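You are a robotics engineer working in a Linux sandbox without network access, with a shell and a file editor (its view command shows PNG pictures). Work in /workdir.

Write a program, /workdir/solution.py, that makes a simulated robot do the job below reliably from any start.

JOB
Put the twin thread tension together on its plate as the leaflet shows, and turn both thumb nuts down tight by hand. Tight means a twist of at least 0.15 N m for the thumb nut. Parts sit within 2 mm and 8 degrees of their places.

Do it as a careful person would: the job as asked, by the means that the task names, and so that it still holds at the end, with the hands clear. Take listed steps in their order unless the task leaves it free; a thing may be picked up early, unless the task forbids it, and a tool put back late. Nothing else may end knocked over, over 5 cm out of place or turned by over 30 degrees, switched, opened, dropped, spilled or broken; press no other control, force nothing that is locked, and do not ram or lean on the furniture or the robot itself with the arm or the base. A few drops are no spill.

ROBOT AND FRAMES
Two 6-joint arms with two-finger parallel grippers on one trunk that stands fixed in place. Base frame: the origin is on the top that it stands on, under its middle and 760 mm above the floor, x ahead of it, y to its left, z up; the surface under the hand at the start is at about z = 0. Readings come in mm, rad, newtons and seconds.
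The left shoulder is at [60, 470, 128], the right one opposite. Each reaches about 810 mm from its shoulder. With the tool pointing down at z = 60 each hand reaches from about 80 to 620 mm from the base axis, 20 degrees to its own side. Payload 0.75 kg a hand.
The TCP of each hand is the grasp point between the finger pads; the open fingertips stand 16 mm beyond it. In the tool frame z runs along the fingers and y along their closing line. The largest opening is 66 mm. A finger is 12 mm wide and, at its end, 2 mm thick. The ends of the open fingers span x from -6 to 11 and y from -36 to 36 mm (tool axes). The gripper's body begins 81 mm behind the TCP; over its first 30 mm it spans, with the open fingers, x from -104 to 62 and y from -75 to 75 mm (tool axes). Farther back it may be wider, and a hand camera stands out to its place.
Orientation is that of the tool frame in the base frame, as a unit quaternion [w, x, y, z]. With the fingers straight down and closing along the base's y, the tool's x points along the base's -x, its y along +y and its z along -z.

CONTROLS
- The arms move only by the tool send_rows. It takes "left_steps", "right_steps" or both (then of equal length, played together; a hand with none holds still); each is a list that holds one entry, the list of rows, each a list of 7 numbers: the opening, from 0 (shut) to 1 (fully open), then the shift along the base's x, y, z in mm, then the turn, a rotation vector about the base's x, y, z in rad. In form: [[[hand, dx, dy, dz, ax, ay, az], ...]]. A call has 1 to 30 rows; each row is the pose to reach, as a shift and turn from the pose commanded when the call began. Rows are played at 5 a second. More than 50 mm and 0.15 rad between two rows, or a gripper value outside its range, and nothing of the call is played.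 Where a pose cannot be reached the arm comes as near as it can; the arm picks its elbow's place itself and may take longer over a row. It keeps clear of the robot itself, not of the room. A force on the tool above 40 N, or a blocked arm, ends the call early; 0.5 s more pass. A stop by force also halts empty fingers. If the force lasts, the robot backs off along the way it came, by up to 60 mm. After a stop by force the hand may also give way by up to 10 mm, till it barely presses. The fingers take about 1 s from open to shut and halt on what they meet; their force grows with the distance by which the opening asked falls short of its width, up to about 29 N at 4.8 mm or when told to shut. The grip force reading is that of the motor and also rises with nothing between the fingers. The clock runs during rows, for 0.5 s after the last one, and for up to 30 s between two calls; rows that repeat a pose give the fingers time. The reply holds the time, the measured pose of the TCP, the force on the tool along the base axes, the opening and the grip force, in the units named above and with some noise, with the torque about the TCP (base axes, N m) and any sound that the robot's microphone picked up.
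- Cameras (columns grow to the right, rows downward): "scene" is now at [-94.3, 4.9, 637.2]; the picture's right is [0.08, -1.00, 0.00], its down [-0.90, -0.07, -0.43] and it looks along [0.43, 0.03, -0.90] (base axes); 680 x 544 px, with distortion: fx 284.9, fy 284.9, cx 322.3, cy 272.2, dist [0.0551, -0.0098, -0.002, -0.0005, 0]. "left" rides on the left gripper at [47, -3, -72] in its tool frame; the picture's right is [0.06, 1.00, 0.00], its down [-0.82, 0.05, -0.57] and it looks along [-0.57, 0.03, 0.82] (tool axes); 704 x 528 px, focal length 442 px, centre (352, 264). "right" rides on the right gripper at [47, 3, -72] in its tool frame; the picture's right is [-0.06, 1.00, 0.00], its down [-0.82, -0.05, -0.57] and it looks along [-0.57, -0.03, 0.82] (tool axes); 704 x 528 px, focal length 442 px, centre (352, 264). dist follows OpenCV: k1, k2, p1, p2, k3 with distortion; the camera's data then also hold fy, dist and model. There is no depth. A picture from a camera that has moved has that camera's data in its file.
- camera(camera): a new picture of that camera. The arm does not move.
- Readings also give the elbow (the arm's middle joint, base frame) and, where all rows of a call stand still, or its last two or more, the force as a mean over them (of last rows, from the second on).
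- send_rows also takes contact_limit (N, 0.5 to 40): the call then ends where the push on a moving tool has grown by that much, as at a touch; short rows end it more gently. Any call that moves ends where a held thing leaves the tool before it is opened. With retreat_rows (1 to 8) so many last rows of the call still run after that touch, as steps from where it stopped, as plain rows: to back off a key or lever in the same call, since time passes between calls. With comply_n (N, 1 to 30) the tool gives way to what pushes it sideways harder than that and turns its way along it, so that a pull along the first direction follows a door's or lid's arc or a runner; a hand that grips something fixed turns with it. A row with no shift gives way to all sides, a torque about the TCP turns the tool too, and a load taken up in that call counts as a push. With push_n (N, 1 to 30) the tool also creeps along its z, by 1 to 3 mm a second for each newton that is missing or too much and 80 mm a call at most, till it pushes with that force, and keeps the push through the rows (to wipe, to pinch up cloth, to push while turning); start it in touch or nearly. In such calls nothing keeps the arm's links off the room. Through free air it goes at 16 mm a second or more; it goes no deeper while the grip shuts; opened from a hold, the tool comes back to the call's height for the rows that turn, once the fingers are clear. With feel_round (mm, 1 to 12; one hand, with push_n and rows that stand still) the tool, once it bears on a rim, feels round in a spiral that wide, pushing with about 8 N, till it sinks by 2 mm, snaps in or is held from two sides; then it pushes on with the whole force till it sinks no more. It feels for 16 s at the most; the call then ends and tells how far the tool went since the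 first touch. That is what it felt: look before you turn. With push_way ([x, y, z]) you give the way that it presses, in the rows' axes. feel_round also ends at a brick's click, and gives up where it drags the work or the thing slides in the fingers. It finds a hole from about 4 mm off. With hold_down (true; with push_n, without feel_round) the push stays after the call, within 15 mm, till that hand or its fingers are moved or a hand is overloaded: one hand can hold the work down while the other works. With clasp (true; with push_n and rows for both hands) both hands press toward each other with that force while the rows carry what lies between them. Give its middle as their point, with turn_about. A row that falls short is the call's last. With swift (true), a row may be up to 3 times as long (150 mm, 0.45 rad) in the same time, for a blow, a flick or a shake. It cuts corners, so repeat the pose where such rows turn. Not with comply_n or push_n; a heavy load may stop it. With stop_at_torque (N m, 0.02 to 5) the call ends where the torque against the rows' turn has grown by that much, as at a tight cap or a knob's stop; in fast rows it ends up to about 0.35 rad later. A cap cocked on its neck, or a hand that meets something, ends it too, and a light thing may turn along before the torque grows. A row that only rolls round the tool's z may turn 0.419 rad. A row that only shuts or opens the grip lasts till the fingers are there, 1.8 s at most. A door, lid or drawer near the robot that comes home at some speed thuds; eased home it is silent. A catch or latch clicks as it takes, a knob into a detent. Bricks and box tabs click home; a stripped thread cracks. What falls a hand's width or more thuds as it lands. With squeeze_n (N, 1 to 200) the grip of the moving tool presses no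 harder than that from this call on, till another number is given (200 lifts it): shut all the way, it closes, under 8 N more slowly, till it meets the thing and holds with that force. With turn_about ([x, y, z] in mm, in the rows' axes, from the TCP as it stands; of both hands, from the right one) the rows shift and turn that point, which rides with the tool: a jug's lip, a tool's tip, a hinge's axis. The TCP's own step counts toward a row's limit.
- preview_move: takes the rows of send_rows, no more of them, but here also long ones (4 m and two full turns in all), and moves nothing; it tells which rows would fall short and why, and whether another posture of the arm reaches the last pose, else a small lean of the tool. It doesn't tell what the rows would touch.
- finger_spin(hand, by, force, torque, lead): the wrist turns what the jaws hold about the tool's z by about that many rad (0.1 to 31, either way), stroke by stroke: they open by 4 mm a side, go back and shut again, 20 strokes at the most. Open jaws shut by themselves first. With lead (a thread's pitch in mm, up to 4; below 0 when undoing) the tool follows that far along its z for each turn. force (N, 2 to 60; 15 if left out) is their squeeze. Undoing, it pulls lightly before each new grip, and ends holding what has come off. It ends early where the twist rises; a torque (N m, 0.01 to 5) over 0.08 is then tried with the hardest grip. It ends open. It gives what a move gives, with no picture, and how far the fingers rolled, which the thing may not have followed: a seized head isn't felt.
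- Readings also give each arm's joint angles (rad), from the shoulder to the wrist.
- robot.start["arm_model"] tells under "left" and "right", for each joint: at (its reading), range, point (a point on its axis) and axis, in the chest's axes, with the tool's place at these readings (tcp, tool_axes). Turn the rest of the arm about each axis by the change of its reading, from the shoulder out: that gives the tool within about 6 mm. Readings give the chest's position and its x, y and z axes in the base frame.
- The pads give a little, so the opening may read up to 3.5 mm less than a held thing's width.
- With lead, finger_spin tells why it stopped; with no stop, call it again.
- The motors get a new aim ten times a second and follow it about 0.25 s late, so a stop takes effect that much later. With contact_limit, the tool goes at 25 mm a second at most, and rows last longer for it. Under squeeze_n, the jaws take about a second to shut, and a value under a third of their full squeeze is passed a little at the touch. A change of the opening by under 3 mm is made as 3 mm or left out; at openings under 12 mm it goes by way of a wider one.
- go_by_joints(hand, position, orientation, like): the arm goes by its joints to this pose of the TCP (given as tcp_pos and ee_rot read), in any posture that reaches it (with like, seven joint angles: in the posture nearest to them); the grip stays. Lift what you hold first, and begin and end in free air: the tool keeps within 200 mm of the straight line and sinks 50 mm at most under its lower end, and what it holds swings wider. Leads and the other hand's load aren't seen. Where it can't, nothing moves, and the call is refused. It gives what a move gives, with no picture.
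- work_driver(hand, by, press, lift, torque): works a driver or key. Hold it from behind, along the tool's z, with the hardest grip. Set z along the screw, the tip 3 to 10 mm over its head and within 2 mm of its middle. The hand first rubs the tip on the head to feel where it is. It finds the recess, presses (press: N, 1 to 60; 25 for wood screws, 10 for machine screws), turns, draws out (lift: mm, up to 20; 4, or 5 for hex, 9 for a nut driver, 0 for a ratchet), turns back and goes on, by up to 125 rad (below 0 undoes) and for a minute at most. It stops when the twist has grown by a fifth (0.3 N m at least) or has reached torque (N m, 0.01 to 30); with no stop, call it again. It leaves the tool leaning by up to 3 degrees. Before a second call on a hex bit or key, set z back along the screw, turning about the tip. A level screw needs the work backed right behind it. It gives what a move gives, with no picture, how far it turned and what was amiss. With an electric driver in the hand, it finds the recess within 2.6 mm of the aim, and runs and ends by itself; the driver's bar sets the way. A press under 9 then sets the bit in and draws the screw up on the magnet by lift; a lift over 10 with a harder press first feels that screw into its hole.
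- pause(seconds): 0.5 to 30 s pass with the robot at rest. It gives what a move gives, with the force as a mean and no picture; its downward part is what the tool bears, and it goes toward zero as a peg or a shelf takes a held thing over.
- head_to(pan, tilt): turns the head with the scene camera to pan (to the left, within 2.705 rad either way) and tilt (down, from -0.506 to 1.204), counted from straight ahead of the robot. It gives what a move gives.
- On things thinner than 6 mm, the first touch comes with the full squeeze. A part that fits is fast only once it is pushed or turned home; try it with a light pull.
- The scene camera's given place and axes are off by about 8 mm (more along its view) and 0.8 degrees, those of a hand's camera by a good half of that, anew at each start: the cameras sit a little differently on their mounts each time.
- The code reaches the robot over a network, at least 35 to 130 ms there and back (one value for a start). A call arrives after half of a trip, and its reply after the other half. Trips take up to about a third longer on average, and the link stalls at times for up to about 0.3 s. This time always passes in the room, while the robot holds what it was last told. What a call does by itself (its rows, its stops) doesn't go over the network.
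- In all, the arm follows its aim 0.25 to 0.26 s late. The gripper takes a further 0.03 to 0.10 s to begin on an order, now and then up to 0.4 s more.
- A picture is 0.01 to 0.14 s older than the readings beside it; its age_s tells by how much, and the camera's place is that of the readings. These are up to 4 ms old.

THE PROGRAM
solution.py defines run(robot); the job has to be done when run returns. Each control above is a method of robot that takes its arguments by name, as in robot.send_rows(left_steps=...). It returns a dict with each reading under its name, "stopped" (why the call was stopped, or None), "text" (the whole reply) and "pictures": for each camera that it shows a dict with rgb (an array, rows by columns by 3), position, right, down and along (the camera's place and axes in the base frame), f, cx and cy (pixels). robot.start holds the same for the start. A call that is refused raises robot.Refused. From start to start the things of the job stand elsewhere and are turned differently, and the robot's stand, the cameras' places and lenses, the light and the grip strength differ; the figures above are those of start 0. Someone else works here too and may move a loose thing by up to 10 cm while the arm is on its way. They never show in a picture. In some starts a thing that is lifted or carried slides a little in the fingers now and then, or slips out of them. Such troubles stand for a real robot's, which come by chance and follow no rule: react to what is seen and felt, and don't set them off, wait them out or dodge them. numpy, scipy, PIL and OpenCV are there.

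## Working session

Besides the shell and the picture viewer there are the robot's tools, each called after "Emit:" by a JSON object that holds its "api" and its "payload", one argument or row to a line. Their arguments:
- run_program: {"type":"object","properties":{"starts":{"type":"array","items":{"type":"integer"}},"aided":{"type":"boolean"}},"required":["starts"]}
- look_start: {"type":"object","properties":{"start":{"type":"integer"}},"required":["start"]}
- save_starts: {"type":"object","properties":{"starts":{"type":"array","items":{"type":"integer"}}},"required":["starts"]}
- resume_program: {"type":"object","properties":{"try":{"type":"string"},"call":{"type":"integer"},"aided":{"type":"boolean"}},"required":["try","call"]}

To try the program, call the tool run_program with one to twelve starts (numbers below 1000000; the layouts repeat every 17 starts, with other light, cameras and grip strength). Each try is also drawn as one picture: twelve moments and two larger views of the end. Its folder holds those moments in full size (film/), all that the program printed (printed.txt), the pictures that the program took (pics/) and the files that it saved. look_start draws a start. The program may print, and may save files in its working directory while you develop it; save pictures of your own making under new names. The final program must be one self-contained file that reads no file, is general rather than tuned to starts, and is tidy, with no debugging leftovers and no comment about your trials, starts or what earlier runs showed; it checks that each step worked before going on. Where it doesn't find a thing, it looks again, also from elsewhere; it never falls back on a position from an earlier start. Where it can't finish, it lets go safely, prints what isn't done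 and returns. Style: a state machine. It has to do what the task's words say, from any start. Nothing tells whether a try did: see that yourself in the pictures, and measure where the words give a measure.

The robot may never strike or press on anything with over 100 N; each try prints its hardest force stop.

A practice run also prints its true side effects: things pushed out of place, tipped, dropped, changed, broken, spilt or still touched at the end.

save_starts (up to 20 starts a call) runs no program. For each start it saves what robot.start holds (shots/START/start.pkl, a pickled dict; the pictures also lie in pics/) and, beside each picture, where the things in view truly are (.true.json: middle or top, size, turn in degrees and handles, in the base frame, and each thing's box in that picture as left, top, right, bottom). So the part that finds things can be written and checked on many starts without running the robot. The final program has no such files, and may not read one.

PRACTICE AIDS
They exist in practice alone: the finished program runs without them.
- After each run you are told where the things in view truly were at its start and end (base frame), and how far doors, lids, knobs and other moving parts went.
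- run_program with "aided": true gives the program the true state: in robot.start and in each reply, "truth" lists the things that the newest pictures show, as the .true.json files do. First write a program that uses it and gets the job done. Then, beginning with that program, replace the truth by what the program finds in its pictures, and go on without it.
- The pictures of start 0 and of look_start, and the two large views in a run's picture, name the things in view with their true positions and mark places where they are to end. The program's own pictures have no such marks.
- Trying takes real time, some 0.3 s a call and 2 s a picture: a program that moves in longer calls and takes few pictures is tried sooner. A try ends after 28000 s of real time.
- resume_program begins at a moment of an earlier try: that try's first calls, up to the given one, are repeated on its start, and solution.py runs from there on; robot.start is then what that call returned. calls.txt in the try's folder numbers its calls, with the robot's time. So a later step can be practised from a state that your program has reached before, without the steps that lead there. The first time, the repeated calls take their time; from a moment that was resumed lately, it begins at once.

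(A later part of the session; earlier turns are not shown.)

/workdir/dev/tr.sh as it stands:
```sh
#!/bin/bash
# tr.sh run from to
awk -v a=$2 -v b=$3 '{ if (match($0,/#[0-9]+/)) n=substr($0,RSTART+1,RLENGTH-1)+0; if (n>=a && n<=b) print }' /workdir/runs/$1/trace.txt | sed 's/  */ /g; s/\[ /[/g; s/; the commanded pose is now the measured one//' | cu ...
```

Emit:
{"api": "run_program", "payload": {
  "starts": [36,23,25,26,27,32,33,34,35,37,38,39]
}}

```text
start 36: the program ran to its end; ended at 1004 s after 587 calls; force stops 0; side effects: none; picture: runs/020_start36/film.png
truly, at the start (base frame, mm): felt pad middle [227.0, 137.0, 24.0], turned -84.0 degrees; tension disc middle [221.0, 207.0, 24.0], turned -84.0 degrees; tension disc middle [297.0, 144.0, 24.0], turned -84.0 degrees; tension spring middle [290.0, 213.0, 33.0], turned -84.0 degrees; felt pad middle [306.0, -341.0, 24.0], turned -99.0 degrees; tension disc middle [249.0, -260.0, 24.0], turned -99.0 degrees; tension disc middle [318.0, -272.0, 24.0], turned -99.0 degrees; tension spring middle [237.0, -329.0, 33.0], turned -99.0 degrees; thumb nut middle [77.0, 86.0, 8.0], turned 87.0 degrees; thumb nut middle [187.0, -410.0, 8.0], turned -47.0 degrees; peg board middle [278.0, -300.0, 14.0], turned -99.0 degrees; leaflet middle [497.0, 4.0, 133.0], turned -80.0 degrees; peg board middle [259.0, 175.0, 14.0], turned -84.0 degrees
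truly, at the end (base frame, mm): felt pad middle [280.0, -34.0, 48.0], turned 42.0 degrees; tension disc middle [280.0, -34.0, 56.0], turned 39.0 degrees; tension disc middle [280.0, -34.0, 52.0], turned 42.0 degrees; tension spring middle [280.0, -34.0, 69.0], turned 2.0 degrees; felt pad middle [280.0, -106.0, 48.0], turned -179.0 degrees; tension disc middle [280.0, -106.0, 56.0], turned -136.0 degrees; tension disc middle [280.0, -106.0, 52.0], turned 180.0 degrees; tension spring middle [280.0, -106.0, 69.0], turned -99.0 degrees; thumb nut middle [280.0, -34.0, 87.0], turned 148.0 degrees; thumb nut middle [280.0, -106.0, 87.0], turned -94.0 degrees; peg board middle [278.0, -300.0, 14.0], turned -99.0 degrees; peg board middle [260.0, 174.0, 14.0], turned -84.0 degrees; leaflet middle [449.0, -740.0, 133.0], turned -90.0 degrees
cpu 175 calls 587

start 23: the program ran to its end; ended at 982 s after 588 calls; force stops 0; side effects: none; picture: runs/020_start23/film.png
truly, at the start (base frame, mm): felt pad middle [92.0, 172.0, 24.0], turned -81.0 degrees; tension disc middle [81.0, 241.0, 24.0], turned -81.0 degrees; tension disc middle [161.0, 183.0, 24.0], turned -81.0 degrees; tension spring middle [150.0, 252.0, 33.0], turned -81.0 degrees; felt pad middle [218.0, -216.0, 24.0], turned -81.0 degrees; tension disc middle [138.0, -158.0, 24.0], turned -81.0 degrees; tension disc middle [207.0, -147.0, 24.0], turned -81.0 degrees; tension spring middle [149.0, -227.0, 33.0], turned -81.0 degrees; thumb nut middle [288.0, 151.0, 8.0], turned -94.0 degrees; thumb nut middle [305.0, -343.0, 8.0], turned 73.0 degrees; leaflet middle [451.0, -21.0, 133.0], turned -97.0 degrees; peg board middle [121.0, 212.0, 14.0], turned -81.0 degrees; peg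 board middle [178.0, -187.0, 14.0], turned -81.0 degrees
truly, at the end (base frame, mm): felt pad middle [230.0, 66.0, 48.0], turned 46.0 degrees; tension disc middle [230.0, 66.0, 56.0], turned 43.0 degrees; tension disc middle [230.0, 66.0, 52.0], turned -47.0 degrees; tension spring middle [230.0, 66.0, 69.0], turned -41.0 degrees; felt pad middle [230.0, -6.0, 48.0], turned -140.0 degrees; tension disc middle [230.0, -6.0, 56.0], turned 134.0 degrees; tension disc middle [230.0, -7.0, 52.0], turned -137.0 degrees; tension spring middle [230.0, -6.0, 69.0], turned -143.0 degrees; thumb nut middle [230.0, 66.0, 87.0], turned -37.0 degrees; thumb nut middle [230.0, -6.0, 87.0], turned -42.0 degrees; peg board middle [121.0, 212.0, 14.0], turned -81.0 degrees; peg board middle [178.0, -186.0, 14.0], turned -81.0 degrees; large red heel lift middle [187.0, -630.0, 23.0], turned -90.0 degrees; leaflet middle [399.0, -640.0, 133.0], turned -90.0 degrees; large brown heel lift middle [185.0, -720.0, 23.0], turned -90.0 degrees; lift board middle [188.0, -720.0, 10.0], turned -90.0 degrees
cpu 182 calls 588

start 25: the program ran to its end; ended at 954 s after 601 calls; force stops 0; side effects: none; picture: runs/020_start25/film.png
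truly, at the start (base frame, mm): felt pad middle [235.0, 109.0, 24.0], turned -73.0 degrees; tension disc middle [215.0, 176.0, 24.0], turned -73.0 degrees; tension disc middle [302.0, 130.0, 24.0], turned -73.0 degrees; tension spring middle [282.0, 197.0, 33.0], turned -73.0 degrees; felt pad middle [295.0, -336.0, 24.0], turned -86.0 degrees; tension disc middle [220.0, -271.0, 24.0], turned -86.0 degrees; tension disc middle [290.0, -266.0, 24.0], turned -86.0 degrees; tension spring middle [225.0, -340.0, 33.0], turned -86.0 degrees; thumb nut middle [220.0, 267.0, 8.0], turned 21.0 degrees; thumb nut middle [50.0, -341.0, 8.0], turned 36.0 degrees; leaflet middle [475.0, -107.0, 133.0], turned -84.0 degrees; peg board middle [259.0, 153.0, 14.0], turned -73.0 degrees; peg board middle [257.0, -303.0, 14.0], turned -86.0 degrees
truly, at the end (base frame, mm): felt pad middle [280.0, -34.0, 48.0], turned 40.0 degrees; tension disc middle [280.0, -34.0, 56.0], turned 31.0 degrees; tension disc middle [280.0, -34.0, 52.0], turned -4.0 degrees; tension spring middle [280.0, -35.0, 69.0], turned -36.0 degrees; felt pad middle [280.0, -106.0, 48.0], turned -137.0 degrees; tension disc middle [280.0, -106.0, 56.0], turned -129.0 degrees; tension disc middle [280.0, -106.0, 52.0], turned -134.0 degrees; tension spring middle [280.0, -107.0, 69.0], turned -88.0 degrees; thumb nut middle [280.0, -34.0, 87.0], turned 47.0 degrees; thumb nut middle [280.0, -106.0, 87.0], turned -81.0 degrees; peg board middle [257.0, -303.0, 14.0], turned -86.0 degrees; peg board middle [258.0, 153.0, 14.0], turned -73.0 degrees; leaflet middle [475.0, -107.0, 133.0], turned -84.0 degrees; large red heel lift middle [237.0, -730.0, 23.0], turned -90.0 degrees; leaflet middle [449.0, -740.0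, 133.0], turned -90.0 degrees
right felt pad: the plate is not where it was expected
cpu 170 calls 601

start 26: the program ran to its end; ended at 1121 s after 653 calls; force stops 0; side effects: none; picture: runs/020_start26/film.png
truly, at the start (base frame, mm): felt pad middle [199.0, 189.0, 24.0], turned -81.0 degrees; tension disc middle [188.0, 259.0, 24.0], turned -81.0 degrees; tension disc middle [268.0, 201.0, 24.0], turned -81.0 degrees; tension spring middle [257.0, 270.0, 33.0], turned -81.0 degrees; felt pad middle [203.0, -235.0, 24.0], turned -90.0 degrees; tension disc middle [133.0, -165.0, 24.0], turned -90.0 degrees; tension disc middle [203.0, -165.0, 24.0], turned -90.0 degrees; tension spring middle [133.0, -235.0, 33.0], turned -90.0 degrees; thumb nut middle [29.0, 159.0, 8.0], turned 148.0 degrees; thumb nut middle [258.0, -358.0, 8.0], turned 68.0 degrees; peg board middle [228.0, 230.0, 14.0], turned -81.0 degrees; leaflet middle [462.0, 31.0, 133.0], turned -84.0 degrees; peg board middle [168.0, -200.0, 14.0], turned -90.0 degrees
truly, at the end (base frame, mm): felt pad middle [230.0, 16.0, 48.0], turned 47.0 degrees; tension disc middle [230.0, 16.0, 56.0], turned 41.0 degrees; tension disc middle [230.0, 16.0, 52.0], turned 47.0 degrees; tension spring middle [230.0, 16.0, 69.0], turned -4.0 degrees; felt pad middle [230.0, -56.0, 48.0], turned 169.0 degrees; tension disc middle [230.0, -56.0, 56.0], turned 138.0 degrees; tension disc middle [230.0, -56.0, 52.0], turned -133.0 degrees; tension spring middle [230.0, -56.0, 69.0], turned -144.0 degrees; thumb nut middle [230.0, 16.0, 87.0], turned -159.0 degrees; thumb nut middle [230.0, -56.0, 87.0], turned 17.0 degrees; peg board middle [229.0, 229.0, 14.0], turned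 -81.0 degrees; peg board middle [168.0, -200.0, 14.0], turned -90.0 degrees; large red heel lift middle [187.0, -680.0, 23.0], turned -90.0 degrees; leaflet middle [399.0, -690.0, 133.0], turned -90.0 degrees; leaflet middle [462.0, 31.0, 133.0], turned -84.0 degrees; large brown heel lift middle [185.0, -770.0, 23.0], turned -90.0 degrees
right felt pad: the plate is not where it was expected
right felt pad: the plate is not where it was expected
right felt pad: the plate is not where it was expected
right felt pad: it is set down to be taken anew
right thumb nut: it is not where it was expected
cpu 200 calls 653

start 27: the program ran to its end; ended at 924 s after 551 calls; force stops 0; side effects: none; picture: runs/020_start27/film.png
truly, at the start (base frame, mm): felt pad middle [173.0, 158.0, 24.0], turned -93.0 degrees; tension disc middle [176.0, 228.0, 24.0], turned -93.0 degrees; tension disc middle [243.0, 155.0, 24.0], turned -93.0 degrees; tension spring middle [246.0, 225.0, 33.0], turned -93.0 degrees; felt pad middle [288.0, -284.0, 24.0], turned -73.0 degrees; tension disc middle [200.0, -237.0, 24.0], turned -73.0 degrees; tension disc middle [267.0, -217.0, 24.0], turned -73.0 degrees; tension spring middle [221.0, -304.0, 33.0], turned -73.0 degrees; thumb nut middle [322.0, 235.0, 8.0], turned -177.0 degrees; thumb nut middle [195.0, -374.0, 8.0], turned -173.0 degrees; leaflet middle [499.0, -140.0, 133.0], turned -103.0 degrees; peg board middle [244.0, -260.0, 14.0], turned -73.0 degrees; peg board middle [209.0, 191.0, 14.0], turned -93.0 degrees
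truly, at the end (base frame, mm): felt pad middle [280.0, 15.0, 48.0], turned 46.0 degrees; tension disc middle [280.0, 16.0, 56.0], turned 42.0 degrees; tension disc middle [280.0, 16.0, 52.0], turned -44.0 degrees; tension spring middle [280.0, 16.0, 69.0], turned -39.0 degrees; felt pad middle [280.0, -56.0, 48.0], turned -135.0 degrees; tension disc middle [280.0, -56.0, 56.0], turned -135.0 degrees; tension disc middle [280.0, -56.0, 52.0], turned -134.0 degrees; tension spring middle [280.0, -56.0, 69.0], turned -96.0 degrees; thumb nut middle [280.0, 16.0, 87.0], turned -54.0 degrees; thumb nut middle [280.0, -56.0, 87.0], turned 39.0 degrees; peg board middle [244.0, -260.0, 14.0], turned -73.0 degrees; peg board middle [209.0, 192.0, 14.0], turned -93.0 degrees; large red heel lift middle [237.0, -680.0, 23.0], turned -90.0 degrees; leaflet middle [499.0, -140.0, 133.0], turned -103.0 degrees; leaflet middle [449.0, -690.0, 133.0], turned -90.0 degrees; large brown heel lift middle [235.0, -770.0, 23.0], turned -90.0 degrees
cpu 168 calls 551

start 32: the program ran to its end; ended at 937 s after 578 calls; force stops 0; side effects: none; picture: runs/020_start32/film.png
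truly, at the start (base frame, mm): felt pad middle [198.0, 152.0, 24.0], turned -74.0 degrees; tension disc middle [178.0, 219.0, 24.0], turned -74.0 degrees; tension disc middle [265.0, 172.0, 24.0], turned -74.0 degrees; tension spring middle [246.0, 239.0, 33.0], turned -74.0 degrees; felt pad middle [171.0, -294.0, 24.0], turned -119.0 degrees; tension disc middle [143.0, -199.0, 24.0], turned -119.0 degrees; tension disc middle [205.0, -232.0, 24.0], turned -119.0 degrees; tension spring middle [110.0, -260.0, 33.0], turned -119.0 degrees; thumb nut middle [185.0, 309.0, 8.0], turned -31.0 degrees; thumb nut middle [258.0, -376.0, 8.0], turned 141.0 degrees; leaflet middle [507.0, -86.0, 133.0], turned -92.0 degrees; peg board middle [222.0, 195.0, 14.0], turned -74.0 degrees; peg board middle [157.0, -246.0, 14.0], turned -119.0 degrees
truly, at the end (base frame, mm): felt pad middle [230.0, 16.0, 48.0], turned 47.0 degrees; tension disc middle [230.0, 16.0, 56.0], turned 13.0 degrees; tension disc middle [230.0, 16.0, 52.0], turned 51.0 degrees; tension spring middle [230.0, 17.0, 69.0], turned -18.0 degrees; felt pad middle [230.0, -56.0, 48.0], turned -138.0 degrees; tension disc middle [230.0, -56.0, 56.0], turned 138.0 degrees; tension disc middle [230.0, -57.0, 52.0], turned -132.0 degrees; tension spring middle [230.0, -56.0, 69.0], turned -176.0 degrees; thumb nut middle [230.0, 16.0, 87.0], turned -8.0 degrees; thumb nut middle [230.0, -56.0, 87.0], turned 39.0 degrees; peg board middle [157.0, -246.0, 14.0], turned -119.0 degrees; peg board middle [222.0, 196.0, 14.0], turned -74.0 degrees; large red heel lift middle [187.0, -680.0, 23.0], turned -90.0 degrees; leaflet middle [399.0, -690.0, 133.0], turned -90.0 degrees; leaflet middle [507.0, -86.0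, 133.0], turned -92.0 degrees
cpu 165 calls 578

start 33: the program ran to its end; ended at 943 s after 572 calls; force stops 0; side effects: none; picture: runs/020_start33/film.png
truly, at the start (base frame, mm): felt pad middle [209.0, 157.0, 24.0], turned -83.0 degrees; tension disc middle [200.0, 226.0, 24.0], turned -83.0 degrees; tension disc middle [278.0, 165.0, 24.0], turned -83.0 degrees; tension spring middle [270.0, 234.0, 33.0], turned -83.0 degrees; felt pad middle [201.0, -115.0, 24.0], turned -62.0 degrees; tension disc middle [106.0, -86.0, 24.0], turned -62.0 degrees; tension disc middle [168.0, -53.0, 24.0], turned -62.0 degrees; tension spring middle [139.0, -148.0, 33.0], turned -62.0 degrees; thumb nut middle [126.0, 179.0, 8.0], turned 48.0 degrees; thumb nut middle [208.0, -443.0, 8.0], turned 127.0 degrees; peg board middle [239.0, 195.0, 14.0], turned -83.0 degrees; peg board middle [153.0, -100.0, 14.0], turned -62.0 degrees; leaflet middle [537.0, -139.0, 133.0], turned -81.0 degrees
truly, at the end (base frame, mm): felt pad middle [280.0, 16.0, 48.0], turned 42.0 degrees; tension disc middle [280.0, 16.0, 56.0], turned 37.0 degrees; tension disc middle [280.0, 16.0, 52.0], turned -47.0 degrees; tension spring middle [280.0, 17.0, 69.0], turned -46.0 degrees; felt pad middle [280.0, -56.0, 48.0], turned -52.0 degrees; tension disc middle [280.0, -56.0, 56.0], turned -130.0 degrees; tension disc middle [279.0, -56.0, 52.0], turned -143.0 degrees; tension spring middle [279.0, -56.0, 69.0], turned -98.0 degrees; thumb nut middle [280.0, 16.0, 87.0], turned 117.0 degrees; thumb nut middle [280.0, -56.0, 87.0], turned 89.0 degrees; peg board middle [239.0, 196.0, 14.0], turned -83.0 degrees; peg board middle [153.0, -100.0, 14.0],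 turned -62.0 degrees; large red heel lift middle [237.0, -680.0, 23.0], turned -90.0 degrees; leaflet middle [537.0, -139.0, 133.0], turned -81.0 degrees; leaflet middle [449.0, -690.0, 133.0], turned -90.0 degrees; large brown heel lift middle [235.0, -770.0, 23.0], turned -90.0 degrees
left thumb nut: it is not where it was expected
cpu 178 calls 572

start 34: the program ran to its end; ended at 974 s after 572 calls; force stops 0; side effects: none; picture: runs/020_start34/film.png
truly, at the start (base frame, mm): felt pad middle [163.0, 237.0, 24.0], turned -92.0 degrees; tension disc middle [165.0, 307.0, 24.0], turned -92.0 degrees; tension disc middle [233.0, 235.0, 24.0], turned -92.0 degrees; tension spring middle [235.0, 305.0, 33.0], turned -92.0 degrees; felt pad middle [263.0, -183.0, 24.0], turned -76.0 degrees; tension disc middle [178.0, -133.0, 24.0], turned -76.0 degrees; tension disc middle [246.0, -115.0, 24.0], turned -76.0 degrees; tension spring middle [195.0, -200.0, 33.0], turned -76.0 degrees; thumb nut middle [133.0, 111.0, 8.0], turned 0.0 degrees; thumb nut middle [153.0, -292.0, 8.0], turned 61.0 degrees; leaflet middle [457.0, 20.0, 133.0], turned -99.0 degrees; peg board middle [220.0, -158.0, 14.0], turned -76.0 degrees; peg board middle [199.0, 271.0, 14.0], turned -92.0 degrees
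truly, at the end (base frame, mm): felt pad middle [230.0, 66.0, 48.0], turned 47.0 degrees; tension disc middle [230.0, 66.0, 56.0], turned -43.0 degrees; tension disc middle [230.0, 66.0, 52.0], turned -43.0 degrees; tension spring middle [230.0, 66.0, 69.0], turned -38.0 degrees; felt pad middle [230.0, -6.0, 48.0], turned -145.0 degrees; tension disc middle [230.0, -6.0, 56.0], turned -128.0 degrees; tension disc middle [230.0, -6.0, 52.0], turned -137.0 degrees; tension spring middle [231.0, -6.0, 69.0], turned -94.0 degrees; thumb nut middle [230.0, 66.0, 87.0], turned 64.0 degrees; thumb nut middle [230.0, -6.0, 87.0], turned -43.0 degrees; peg board middle [199.0, 271.0, 14.0], turned -92.0 degrees; peg board middle [221.0, -158.0, 14.0], turned -75.0 degrees; large red heel lift middle [187.0, -630.0, 23.0], turned -90.0 degrees; leaflet middle [399.0, -640.0, 133.0], turned -90.0 degrees; lift board middle [188.0, -720.0, 10.0], turned -90.0 degrees; leaflet middle [457.0, 20.0, 133.0], turned -99.0 degrees
cpu 178 calls 572

start 35: the program ran to its end; ended at 917 s after 555 calls; force stops 0; side effects: none; picture: runs/020_start35/film.png
truly, at the start (base frame, mm): felt pad middle [82.0, 133.0, 24.0], turned -119.0 degrees; tension disc middle [117.0, 194.0, 24.0], turned -119.0 degrees; tension disc middle [144.0, 99.0, 24.0], turned -119.0 degrees; tension spring middle [178.0, 160.0, 33.0], turned -119.0 degrees; felt pad middle [193.0, -280.0, 24.0], turned -97.0 degrees; tension disc middle [132.0, -202.0, 24.0], turned -97.0 degrees; tension disc middle [202.0, -211.0, 24.0], turned -97.0 degrees; tension spring middle [124.0, -272.0, 33.0], turned -97.0 degrees; thumb nut middle [154.0, 27.0, 8.0], turned -90.0 degrees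; thumb nut middle [286.0, -247.0, 8.0], turned 2.0 degrees; leaflet middle [478.0, 22.0, 133.0], turned -81.0 degrees; peg board middle [163.0, -241.0, 14.0], turned -97.0 degrees; peg board middle [130.0, 146.0, 14.0], turned -119.0 degrees
truly, at the end (base frame, mm): felt pad middle [230.0, 16.0, 48.0], turned -49.0 degrees; tension disc middle [230.0, 16.0, 56.0], turned -42.0 degrees; tension disc middle [230.0, 16.0, 52.0], turned -42.0 degrees; tension spring middle [230.0, 16.0, 69.0], turned -82.0 degrees; felt pad middle [230.0, -56.0, 48.0], turned -135.0 degrees; tension disc middle [230.0, -56.0, 56.0], turned 135.0 degrees; tension disc middle [230.0, -56.0, 52.0], turned -135.0 degrees; tension spring middle [230.0, -57.0, 69.0], turned -155.0 degrees; thumb nut middle [230.0, 16.0, 87.0], turned 27.0 degrees; thumb nut middle [230.0, -56.0, 87.0], turned -117.0 degrees; peg board middle [163.0, -241.0, 14.0], turned -97.0 degrees; peg board middle [130.0, 146.0, 14.0], turned -119.0 degrees; large red heel lift middle [187.0, -680.0, 23.0], turned -90.0 degrees; leaflet middle [399.0, -690.0, 133.0], turned -90.0 degrees; lift board middle [188.0, -770.0, 10.0], turned -90.0 degrees
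cpu 169 calls 555

start 37: the program ran to its end; ended at 959 s after 569 calls; force stops 0; side effects: none; picture: runs/020_start37/film.png
truly, at the start (base frame, mm): felt pad middle [216.0, 261.0, 24.0], turned -90.0 degrees; tension disc middle [216.0, 331.0, 24.0], turned -90.0 degrees; tension disc middle [286.0, 260.0, 24.0], turned -90.0 degrees; tension spring middle [286.0, 330.0, 33.0], turned -90.0 degrees; felt pad middle [287.0, -158.0, 24.0], turned -101.0 degrees; tension disc middle [232.0, -75.0, 24.0], turned -101.0 degrees; tension disc middle [301.0, -89.0, 24.0], turned -101.0 degrees; tension spring middle [218.0, -144.0, 33.0], turned -101.0 degrees; thumb nut middle [305.0, 90.0, 8.0], turned -7.0 degrees; thumb nut middle [142.0, -218.0, 8.0], turned 68.0 degrees; peg board middle [260.0, -117.0, 14.0], turned -101.0 degrees; leaflet middle [496.0, 93.0, 133.0], turned -96.0 degrees; peg board middle [251.0, 295.0, 14.0], turned -90.0 degrees
truly, at the end (base frame, mm): felt pad middle [230.0, 115.0, 48.0], turned -43.0 degrees; tension disc middle [230.0, 116.0, 56.0], turned -82.0 degrees; tension disc middle [230.0, 117.0, 52.0], turned 5.0 degrees; tension spring middle [230.0, 116.0, 69.0], turned 1.0 degrees; felt pad middle [230.0, 45.0, 48.0], turned 171.0 degrees; tension disc middle [230.0, 44.0, 56.0], turned 133.0 degrees; tension disc middle [230.0, 44.0, 52.0], turned 164.0 degrees; tension spring middle [230.0, 43.0, 69.0], turned 180.0 degrees; thumb nut middle [230.0, 116.0, 87.0], turned 53.0 degrees; thumb nut middle [230.0, 44.0, 87.0], turned -28.0 degrees; peg board middle [251.0, 296.0, 14.0], turned -90.0 degrees; large red heel lift middle [187.0, -580.0, 23.0], turned -90.0 degrees; leaflet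 middle [399.0, -590.0, 133.0], turned -90.0 degrees; peg board middle [261.0, -115.0, 14.0], turned -101.0 degrees; large brown heel lift middle [185.0, -670.0, 23.0], turned -90.0 degrees; lift board middle [188.0, -670.0, 10.0], turned -90.0 degrees
cpu 162 calls 569

start 38: the program ran to its end; ended at 942 s after 570 calls; force stops 0; side effects: none; picture: runs/020_start38/film.png
truly, at the start (base frame, mm): felt pad middle [138.0, 235.0, 24.0], turned -98.0 degrees; tension disc middle [148.0, 304.0, 24.0], turned -98.0 degrees; tension disc middle [207.0, 225.0, 24.0], turned -98.0 degrees; tension spring middle [217.0, 294.0, 33.0], turned -98.0 degrees; felt pad middle [205.0, -195.0, 24.0], turned -129.0 degrees; tension disc middle [195.0, -97.0, 24.0], turned -129.0 degrees; tension disc middle [249.0, -141.0, 24.0], turned -129.0 degrees; tension spring middle [151.0, -152.0, 33.0], turned -129.0 degrees; thumb nut middle [183.0, 79.0, 8.0], turned -88.0 degrees; thumb nut middle [248.0, -397.0, 8.0], turned -97.0 degrees; peg board middle [200.0, -146.0, 14.0], turned -129.0 degrees; peg board middle [178.0, 265.0, 14.0], turned -98.0 degrees; leaflet middle [537.0, -21.0, 133.0], turned -77.0 degrees
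truly, at the end (base frame, mm): felt pad middle [280.0, 66.0, 48.0], turned 48.0 degrees; tension disc middle [280.0, 66.0, 56.0], turned -41.0 degrees; tension disc middle [280.0, 66.0, 52.0], turned -42.0 degrees; tension spring middle [280.0, 66.0, 69.0], turned -84.0 degrees; felt pad middle [280.0, -6.0, 48.0], turned -137.0 degrees; tension disc middle [280.0, -6.0, 56.0], turned 133.0 degrees; tension disc middle [280.0, -6.0, 52.0], turned -137.0 degrees; tension spring middle [280.0, -6.0, 69.0], turned 145.0 degrees; thumb nut middle [280.0, 66.0, 87.0], turned 27.0 degrees; thumb nut middle [280.0, -6.0, 87.0], turned -146.0 degrees; peg board middle [178.0, 265.0, 14.0], turned -98.0 degrees; peg board middle [200.0, -146.0, 14.0], turned -129.0 degrees; large red heel lift middle [237.0, -630.0, 23.0], turned -90.0 degrees; leaflet middle [449.0, -640.0, 133.0], turned -90.0 degrees; large brown heel lift middle [235.0, -720.0, 23.0], turned -90.0 degrees; lift board middle [238.0, -720.0, 10.0], turned -90.0 degrees
cpu 170 calls 570

start 39: the program ran to its end; ended at 909 s after 549 calls; force stops 0; side effects: none; picture: runs/020_start39/film.png
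truly, at the start (base frame, mm): felt pad middle [268.0, 154.0, 24.0], turned -102.0 degrees; tension disc middle [283.0, 222.0, 24.0], turned -102.0 degrees; tension disc middle [336.0, 139.0, 24.0], turned -102.0 degrees; tension spring middle [351.0, 207.0, 33.0], turned -102.0 degrees; felt pad middle [332.0, -276.0, 24.0], turned -80.0 degrees; tension disc middle [250.0, -219.0, 24.0], turned -80.0 degrees; tension disc middle [319.0, -207.0, 24.0], turned -80.0 degrees; tension spring middle [263.0, -288.0, 33.0], turned -80.0 degrees; thumb nut middle [301.0, 305.0, 8.0], turned 85.0 degrees; thumb nut middle [93.0, -340.0, 8.0], turned 176.0 degrees; peg board middle [291.0, -247.0, 14.0], turned -80.0 degrees; leaflet middle [525.0, 36.0, 133.0], turned -94.0 degrees; peg board middle [310.0, 180.0, 14.0], turned -102.0 degrees
truly, at the end (base frame, mm): felt pad middle [280.0, -34.0, 48.0], turned -39.0 degrees; tension disc middle [280.0, -35.0, 56.0], turned -137.0 degrees; tension disc middle [280.0, -34.0, 52.0], turned -13.0 degrees; tension spring middle [280.0, -34.0, 69.0], turned -13.0 degrees; felt pad middle [280.0, -106.0, 48.0], turned 175.0 degrees; tension disc middle [280.0, -106.0, 56.0], turned -134.0 degrees; tension disc middle [279.0, -106.0, 52.0], turned 136.0 degrees; tension spring middle [280.0, -106.0, 69.0], turned -88.0 degrees; thumb nut middle [280.0, -34.0, 87.0], turned 120.0 degrees; thumb nut middle [280.0, -106.0, 87.0], turned 74.0 degrees; peg board middle [291.0, -247.0, 14.0], turned -80.0 degrees; peg board middle [310.0, 180.0, 14.0], turned -103.0 degrees; large red heel lift middle [237.0, -730.0, 23.0], turned -90.0 degrees; leaflet middle [449.0, -740.0, 133.0], turned -90.0 degrees
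cpu 167 calls 549
```

```bash
cd /workdir && for r in runs/020_*; do echo -n "$r "; grep -B1 -E '^ *#[0-9]+ . ease|^== .* check' $r/trace.txt >/dev/null; awk '/^TWIST/{t=$2" / "$3; n++} /^== .*thumb nut check/{printf "[%s n=%d] ", t, n; n=0} /^SEATED.*thumb/{printf "%s ", $0}' $r/trace.txt | sed 's/  */ /g; s/SEATED//g; s/thumb nut//g'; echo; done; grep -n -E "right felt pad" runs/020_start26/trace.txt | head -40; grep -E "fit plate_outline" runs/020_start26/trace.txt | head -24 | sed 's/  */ /g'
```

```text
runs/020_start23 [0.299 / 0.266 n=3]  left  [ 0.57 -0.04 -0.24] 0.01 0.81 [0.294 / 0.287 n=3]  right  [ 0.26 -0.11 -0.14] 0.01 0.83 
runs/020_start25 [0.284 / 0.264 n=3]  left  [0.06 0.24 0.12] 0.01 0.84 [0.296 / 0.273 n=5]  right  [ 0.57 -0.01 -0.35] 0.01 0.81 
runs/020_start26 [0.27 / 0.264 n=6]  left  [ 0.64 0.03 -0.47] 0.01 0.77 [0.303 / 0.288 n=4]  right  [0.3 0.04 0.01] 0.01 0.72 
runs/020_start27 [0.287 / 0.28 n=3]  left  [ 0.44 0.01 -0.18] 0.01 0.88 [0.287 / 0.283 n=3]  right  [ 0.22 -0.09 -0.15] 0.02 0.85 
runs/020_start32 [0.331 / 0.265 n=4]  left  [ 0.38 0.1 -0.06] 0.01 0.85 [0.341 / 0.247 n=4]  right  [ 0.31 -0.13 -0.05] 0.01 0.84 
runs/020_start33 [0.308 / 0.268 n=4]  left  [ 0.35 -0.08 -0.12] 0.01 0.73 [0.315 / 0.263 n=4]  right  [ 0.52 -0.17 -0.48] 0.01 0.82 
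runs/020_start34 [0.27 / 0.266 n=4]  left  [ 0.45 0.11 -0.15] 0.01 0.79 [0.352 / 0.291 n=4]  right  [ 0.41 -0.08 -0.08] 0.01 0.88 
runs/020_start35 [0.332 / 0.28 n=3]  left  [ 0.25 0.11 -0.06] 0.01 0.82 [0.276 / 0.269 n=3]  right  [ 0.26 -0.1 -0.04] 0.01 0.87 
runs/020_start36 [0.302 / 0.266 n=3]  left  [ 0.14 0.13 -0.07] 0.01 0.84 [0.358 / 0.28 n=4]  right  [ 0.34 -0.13 -0.16] 0.01 0.81 
runs/020_start37 [0.313 / 0.278 n=5]  left  [ 0.52 -0.03 -0.3 ] 0.01 0.84 [0.288 / 0.273 n=7]  right  [-0. -0.15 0.19] 0.01 0.92 
runs/020_start38 [0.326 / 0.277 n=6]  left  [ 0.28 0.12 -0.06] 0.01 0.8 [0.329 / 0.28 n=4]  right  [-0.15 -0.19 0.33] 0.01 0.86 
runs/020_start39 [0.287 / 0.28 n=6]  left  [ 0.41 -0.03 -0.19] 0.01 0.79 [0.268 / 0.263 n=3]  right  [-0.01 -0.15 0.12] 0.01 0.85 
67:== #39 right felt pad park t=9.0
69:== #40 right felt pad survey t=9.0
71:== #42 right felt pad find_plate t=9.0
75:== #45 right felt pad find_boards t=76.8
76:== #45 right felt pad read_board t=76.8
84:== #47 right felt pad take t=82.2
96:== #58 right felt pad bring t=99.6
101:== #60 right felt pad thread t=103.7
122:== #70 right felt pad lower t=115.1
126:#72 right felt pad: the plate is not where it was expected
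127:== #72 right felt pad retreat t=118.5
130:== #74 right felt pad bring t=122.5
135:== #76 right felt pad thread t=124.2
152:== #84 right felt pad lower t=132.9
156:#86 right felt pad: the plate is not where it was expected
157:== #86 right felt pad retreat t=136.2
160:== #88 right felt pad bring t=140.1
165:== #90 right felt pad thread t=141.7
182:== #98 right felt pad lower t=150.8
186:#100 right felt pad: the plate is not where it was expected
187:== #100 right felt pad retreat t=154.3
190:== #102 right felt pad set_down t=158.1
196:#107 right felt pad: it is set down to be taken anew
197:== #107 right felt pad retreat t=168.7
202:== #111 right felt pad park t=175.3
204:== #112 right felt pad survey t=180.8
206:== #114 right felt pad find_boards t=180.8
207:== #114 right felt pad read_board t=180.8
214:== #116 right felt pad search t=187.8
219:== #119 right felt pad take t=193.5
231:== #130 right felt pad bring t=210.1
236:== #133 right felt pad thread t=218.7
253:== #141 right felt pad lower t=226.9
260:== #145 right felt pad check t=234.6
265:SEATED right felt pad [ 0.53  0.5  -0.18] 0.02 0.88
266:== #148 right felt pad advance t=238.7
 #9 fit plate_outline 0.97/383 at [231.5 -20.99 0.68] moved [-0.5 5.01 0.68] tilt [-0.75 -0.06] 1
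 #26 fit plate_outline 0.93/217 at [224.71 -17.11 -1.52] moved [-2.07 4.37 -1.55] tilt [ 0.55 -1.07] 1
 #28 fit plate_outline 0.96/195 at [224.4 -17.61 -1.61] moved [-0.31 -0.5 -0.09] tilt [ 0.63 -0.99] 1
 #30 fit plate_outline 0.97/185 at [224.5 -17.97 -1.31] moved [ 0.1 -0.36 0.3 ] tilt [ 0.58 -1.04] 1
 #32 fit plate_outline 0.95/180 at [224.28 -17.71 -1.52] moved [-0.22 0.25 -0.21] tilt [ 0.66 -0.93] 1
 #34 fit plate_outline 0.78/123 at [224.71 -18.18 -1.62] moved [ 0.44 -0.46 -0.1 ] tilt [ 0.48 -0.69] 1
 #39 fit plate_outline 0.92/298 at [225.26 -17.71 -1.93] moved [ 0.55 0.46 -0.31] tilt [ 0.25 -0.99] 1
 #45 fit plate_outline 0.93/316 at [241.54 -27.24 -1.5 ] moved [ 9.54 -3.24 -1.5 ] tilt [-2.42 2. ] 3
 #60 fit plate_outline 0.79/92 at [226.35 -17.9 -2.78] moved [ 0.32 -2.93 -3.32] tilt [0.23 1.02] 1
 #62 fit plate_outline 0.79/75 at [226.16 -17.56 -2.7 ] moved [-0.19 0.34 0.08] tilt [0.3 1.09] 1
 #64 fit plate_outline 0.81/70 at [226.45 -17.53 -2.92] moved [ 0.29 0.03 -0.22] tilt [0.22 1.1 ] 1
 #66 fit plate_outline 0.81/65 at [226.27 -17.46 -2.72] moved [-0.18 0.06 0.2 ] tilt [0.28 1.05] 1
 #68 fit plate_outline 0.76/63 at [226.2 -17.57 -2.63] moved [-0.07 -0.1 0.08] tilt [0.31 1.05] 1
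 #70 fit plate_outline 0.72/54 at [226.1 -17.4 -2.97] moved [-0.09 0.17 -0.34] tilt [0.28 1.13] 1
 #72 fit plate_outline 0.44/21 at [226.45 -17.23 -2.82] moved [0.35 0.17 0.15] tilt [0.3 1.07] 1
 #76 fit plate_outline 0.79/89 at [225.95 -17.65 -2.64] moved [-0.16 -0.25 0.33] tilt [0.29 1.05] 1
 #78 fit plate_outline 0.82/81 at [226.06 -17.49 -2.48] moved [0.12 0.16 0.16] tilt [0.37 1.01] 1
 #80 fit plate_outline 0.80/69 at [226.25 -17.67 -2.65] moved [ 0.19 -0.18 -0.17] tilt [0.25 1.06] 1
 #82 fit plate_outline 0.78/68 at [225.94 -17.74 -2.7 ] moved [-0.31 -0.07 -0.05] tilt [0.32 1.13] 1
 #84 fit plate_outline 0.79/58 at [226.15 -17.45 -2.77] moved [ 0.21 0.29 -0.07] tilt [0.28 1.12] 1
 #86 fit plate_outline 0.44/21 at [226.52 -17.01 -2.79] moved [ 0.38 0.43 -0.02] tilt [0.33 1.01] 1
 #90 fit plate_outline 0.82/97 at [225.94 -17.64 -2.54] moved [-0.21 -0.2 0.23] tilt [0.29 1.03] 1
 #92 fit plate_outline 0.78/79 at [225.99 -17.55 -2.47] moved [0.05 0.1 0.07] tilt [0.3 1.05] 1
 #94 fit plate_outline 0.83/72 at [226.23 -17.7 -2.76] moved [ 0.25 -0.16 -0.29] tilt [0.26 1.16] 1
```

```bash
cd /workdir && python dev/show.py 020_start26 60 70 72 143 -c 2 --all; dev/tr.sh 020_start26 58 72 200 | grep -v "fit outline"; dev/tr.sh 020_start26 130 145 200 | grep -E "fit|OFFSET"
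```

```text
 #58 r move n=6 daim [0 -47 -42 0 83 2] dq [-3 -50 -24 4 71 -11] lead [3 -23 -19 0 10 7] at [202.6 -230. 51.8] F [-0.7 -0.6 -7.9] w 32.9 err [0.06 -0.63 -0.34]
== #58 right felt pad bring t=99.6
 #59 r move n=16 daim [157 425 -817 -3 403 1034] dq [158 405 -821 -4 416 1037] lead [2 -3 -15 0 -3 4] at [225.8 -54.4 123.7] F [-4.6 -13.5 -3.4] w 32.9 err [-0.99 -3.58 -4.57]
 #60 fit plate_outline 0.79/92 at [226.35 -17.9 -2.78] moved [0.32 -2.93 -3.32] tilt [0.23 1.02] 1
 #60 OFFSET [-1.58 -2.86 25.92] tilt [-0.3 -0.17] grip [2.86 -0.04 11.42] [-0.12 0.44]
== #60 right felt pad thread t=103.7
 #61 r move n=4 daim [-9 30 35 7 -46 -11] dq [-5 32 18 7 -42 -7] lead [-1 -5 2 0 -7 0] at [227.9 -51.9 104.3] F [1.6 3.2 4.2] w 32.9 err [0.38 0.04 -0.36]
 #62 fit plate_outline 0.79/75 at [226.16 -17.56 -2.7 ] moved [-0.19 0.34 0.08] tilt [0.3 1.09] 1
 #62 OFFSET [0.4 -0.41 6.52] tilt [0.11 -0.03] grip [2.86 -0.05 11.42] [-0.06 0.41]
 #63 r nudge n=2 daim [0 9 0 0 0 0] dq [0 5 5 -2 -6 1] lead [-1 -1 -2 1 -1 -1] at [228.2 -52.3 100.5] F [0.4 2.6 4.6] w 32.9 err 
 #64 fit plate_outline 0.81/70 at [226.45 -17.53 -2.92] moved [0.29 0.03 -0.22] tilt [0.22 1.1 ] 1
 #64 OFFSET [0.44 -0.75 2.96] tilt [0.38 0.19] grip [2.88 -0.05 11.36] [-0.28 0.38]
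 #65 r nudge n=2 daim [0 7 0 0 0 0] dq [0 5 3 1 -1 -1] lead [0 0 -6 0 1 0] at [227.8 -53. 97.3] F [-0.2 1.7 3.6] w 32.9 err 
 #66 fit plate_outline 0.81/65 at [226.27 -17.46 -2.72] moved [-0.18 0.06 0.2 ] tilt [0.28 1.05] 1
 #66 OFFSET [0.15 -1.46 -0.39] tilt [0.56 0.52] grip [2.88 -0.05 11.35] [-0.31 0.31]
 #67 r nudge n=2 daim [0 7 0 0 0 0] dq [0 1 0 0 -1 0] lead [-1 7 -6 0 2 -1] at [227.7 -52.9 96.9] F [-1.4 -4.1 6.1] w 32.9 err 
 #68 fit plate_outline 0.76/63 at [226.2 -17.57 -2.63] moved [-0.07 -0.1 0.08] tilt [0.31 1.05] 1
 #68 OFFSET [0.09 -1.23 -0.89] tilt [0.46 0.47] grip [2.88 -0.02 11.37] [-0.24 0.27]
 #69 r nudge n=2 daim [0 7 0 0 0 0] dq [0 13 -2 3 -2 -1] lead [0 0 -4 -3 3 0] at [227.5 -52.4 91.5] F [-0.4 0.6 4.5] w 32.9 err 
 #70 fit plate_outline 0.72/54 at [226.1 -17.4 -2.97] moved [-0.09 0.17 -0.34] tilt [0.28 1.13] 1
 #70 OFFSET [-0. -1.01 -5.99] tilt [0.68 1.02] grip [2.87 -0.02 11.39] [-0.12 0.43]
== #70 right felt pad lower t=115.1
 #71 r move n=8 daim [4 28 46 1 -80 2] dq [2 33 39 -2 -70 6] lead [1 -4 2 0 -7 -3] at [227.1 -51.6 65.3] F [2.7 2. 4.7] w 32.9 err [-0.26 0.27 -0.22]
 #72 fit plate_outline 0.44/21 at [226.45 -17.23 -2.82] moved [0.35 0.17 0.15] tilt [0.3 1.07] 1
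#72 right felt pad: the plate is not where it was expected
== #72 right felt pad retreat t=118.5
 #133 fit outline 0.98/47 at [223.02 -53.03 110.19] moved [0.04 -0. -0.06] tilt [0.57 1.43] 2
 #133 fit plate_outline 0.78/91 at [226.63 -17.36 -2.74] moved [0.55 0.2 -0.04] tilt [0.14 0.96] 1
 #133 OFFSET [-1.81 -1.72 23.91] tilt [0.41 0.49] grip [2.52 -0.05 16.58] [0.26 0.02]
 #135 fit outline 0.98/47 at [225.69 -52.09 93.3 ] moved [-0. 0. 0.] tilt [-0.03 1. ] 1
 #135 fit plate_outline 0.86/86 at [226.86 -17.12 -2.91] moved [0.23 0.24 -0.16] tilt [0.12 0.87] 1
 #135 OFFSET [0.67 -0.45 7.26] tilt [-0.16 0.12] grip [2.53 -0.05 16.57] [0.24 0.04]
 #137 fit outline 1.00/48 at [225.64 -52.64 89.24] moved [-0.02 -0. 0.05] tilt [0.25 1.44] 1
 #137 fit plate_outline 0.80/75 at [227.01 -17.34 -2.93] moved [0.15 -0.22 -0.02] tilt [0.06 0.97] 1
 #137 OFFSET [0.59 -0.89 3.15] tilt [0.16 0.48] grip [2.54 -0.05 16.52] [0.08 0.02]
 #139 fit outline 1.00/48 at [224.99 -52.72 86.22] moved [0.01 -0. -0.05] tilt [0.3 1.7] 2
 #139 fit plate_outline 0.78/71 at [226.72 -17.17 -3.18] moved [-0.29 0.17 -0.25] tilt [0.12 0.92] 1
 #139 OFFSET [0.15 -1.03 0.41] tilt [0.13 0.79] grip [2.53 -0.05 16.57] [0.25 0.05]
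 #141 fit outline 1.00/49 at [225.42 -51.35 83.53] moved [-0.01 0. 0.04] tilt [0.31 1.82] 2
 #141 fit plate_outline 0.76/71 at [226.81 -17.32 -3.28] moved [0.09 -0.15 -0.11] tilt [0.08 1.06] 1
 #141 OFFSET [0.49 0.35 -2.23] tilt [0.18 0.77] grip [2.54 -0.05 16.54] [0.12 0.17]
 #143 fit outline 0.82/37 at [225.22 -51.68 48.96] moved [-0.03 -0.01 0.11] tilt [0.35 1.36] 1
 #143 fit plate_outline 0.50/24 at [226.69 -17.02 -3.36] moved [-0.12 0.31 -0.08] tilt [0.14 0.83] 1
 #143 OFFSET [0.4 0.55 -36.59] tilt [0.19 0.54] grip [2.57 -0.06 16.43] [0.11 -0.09]
```

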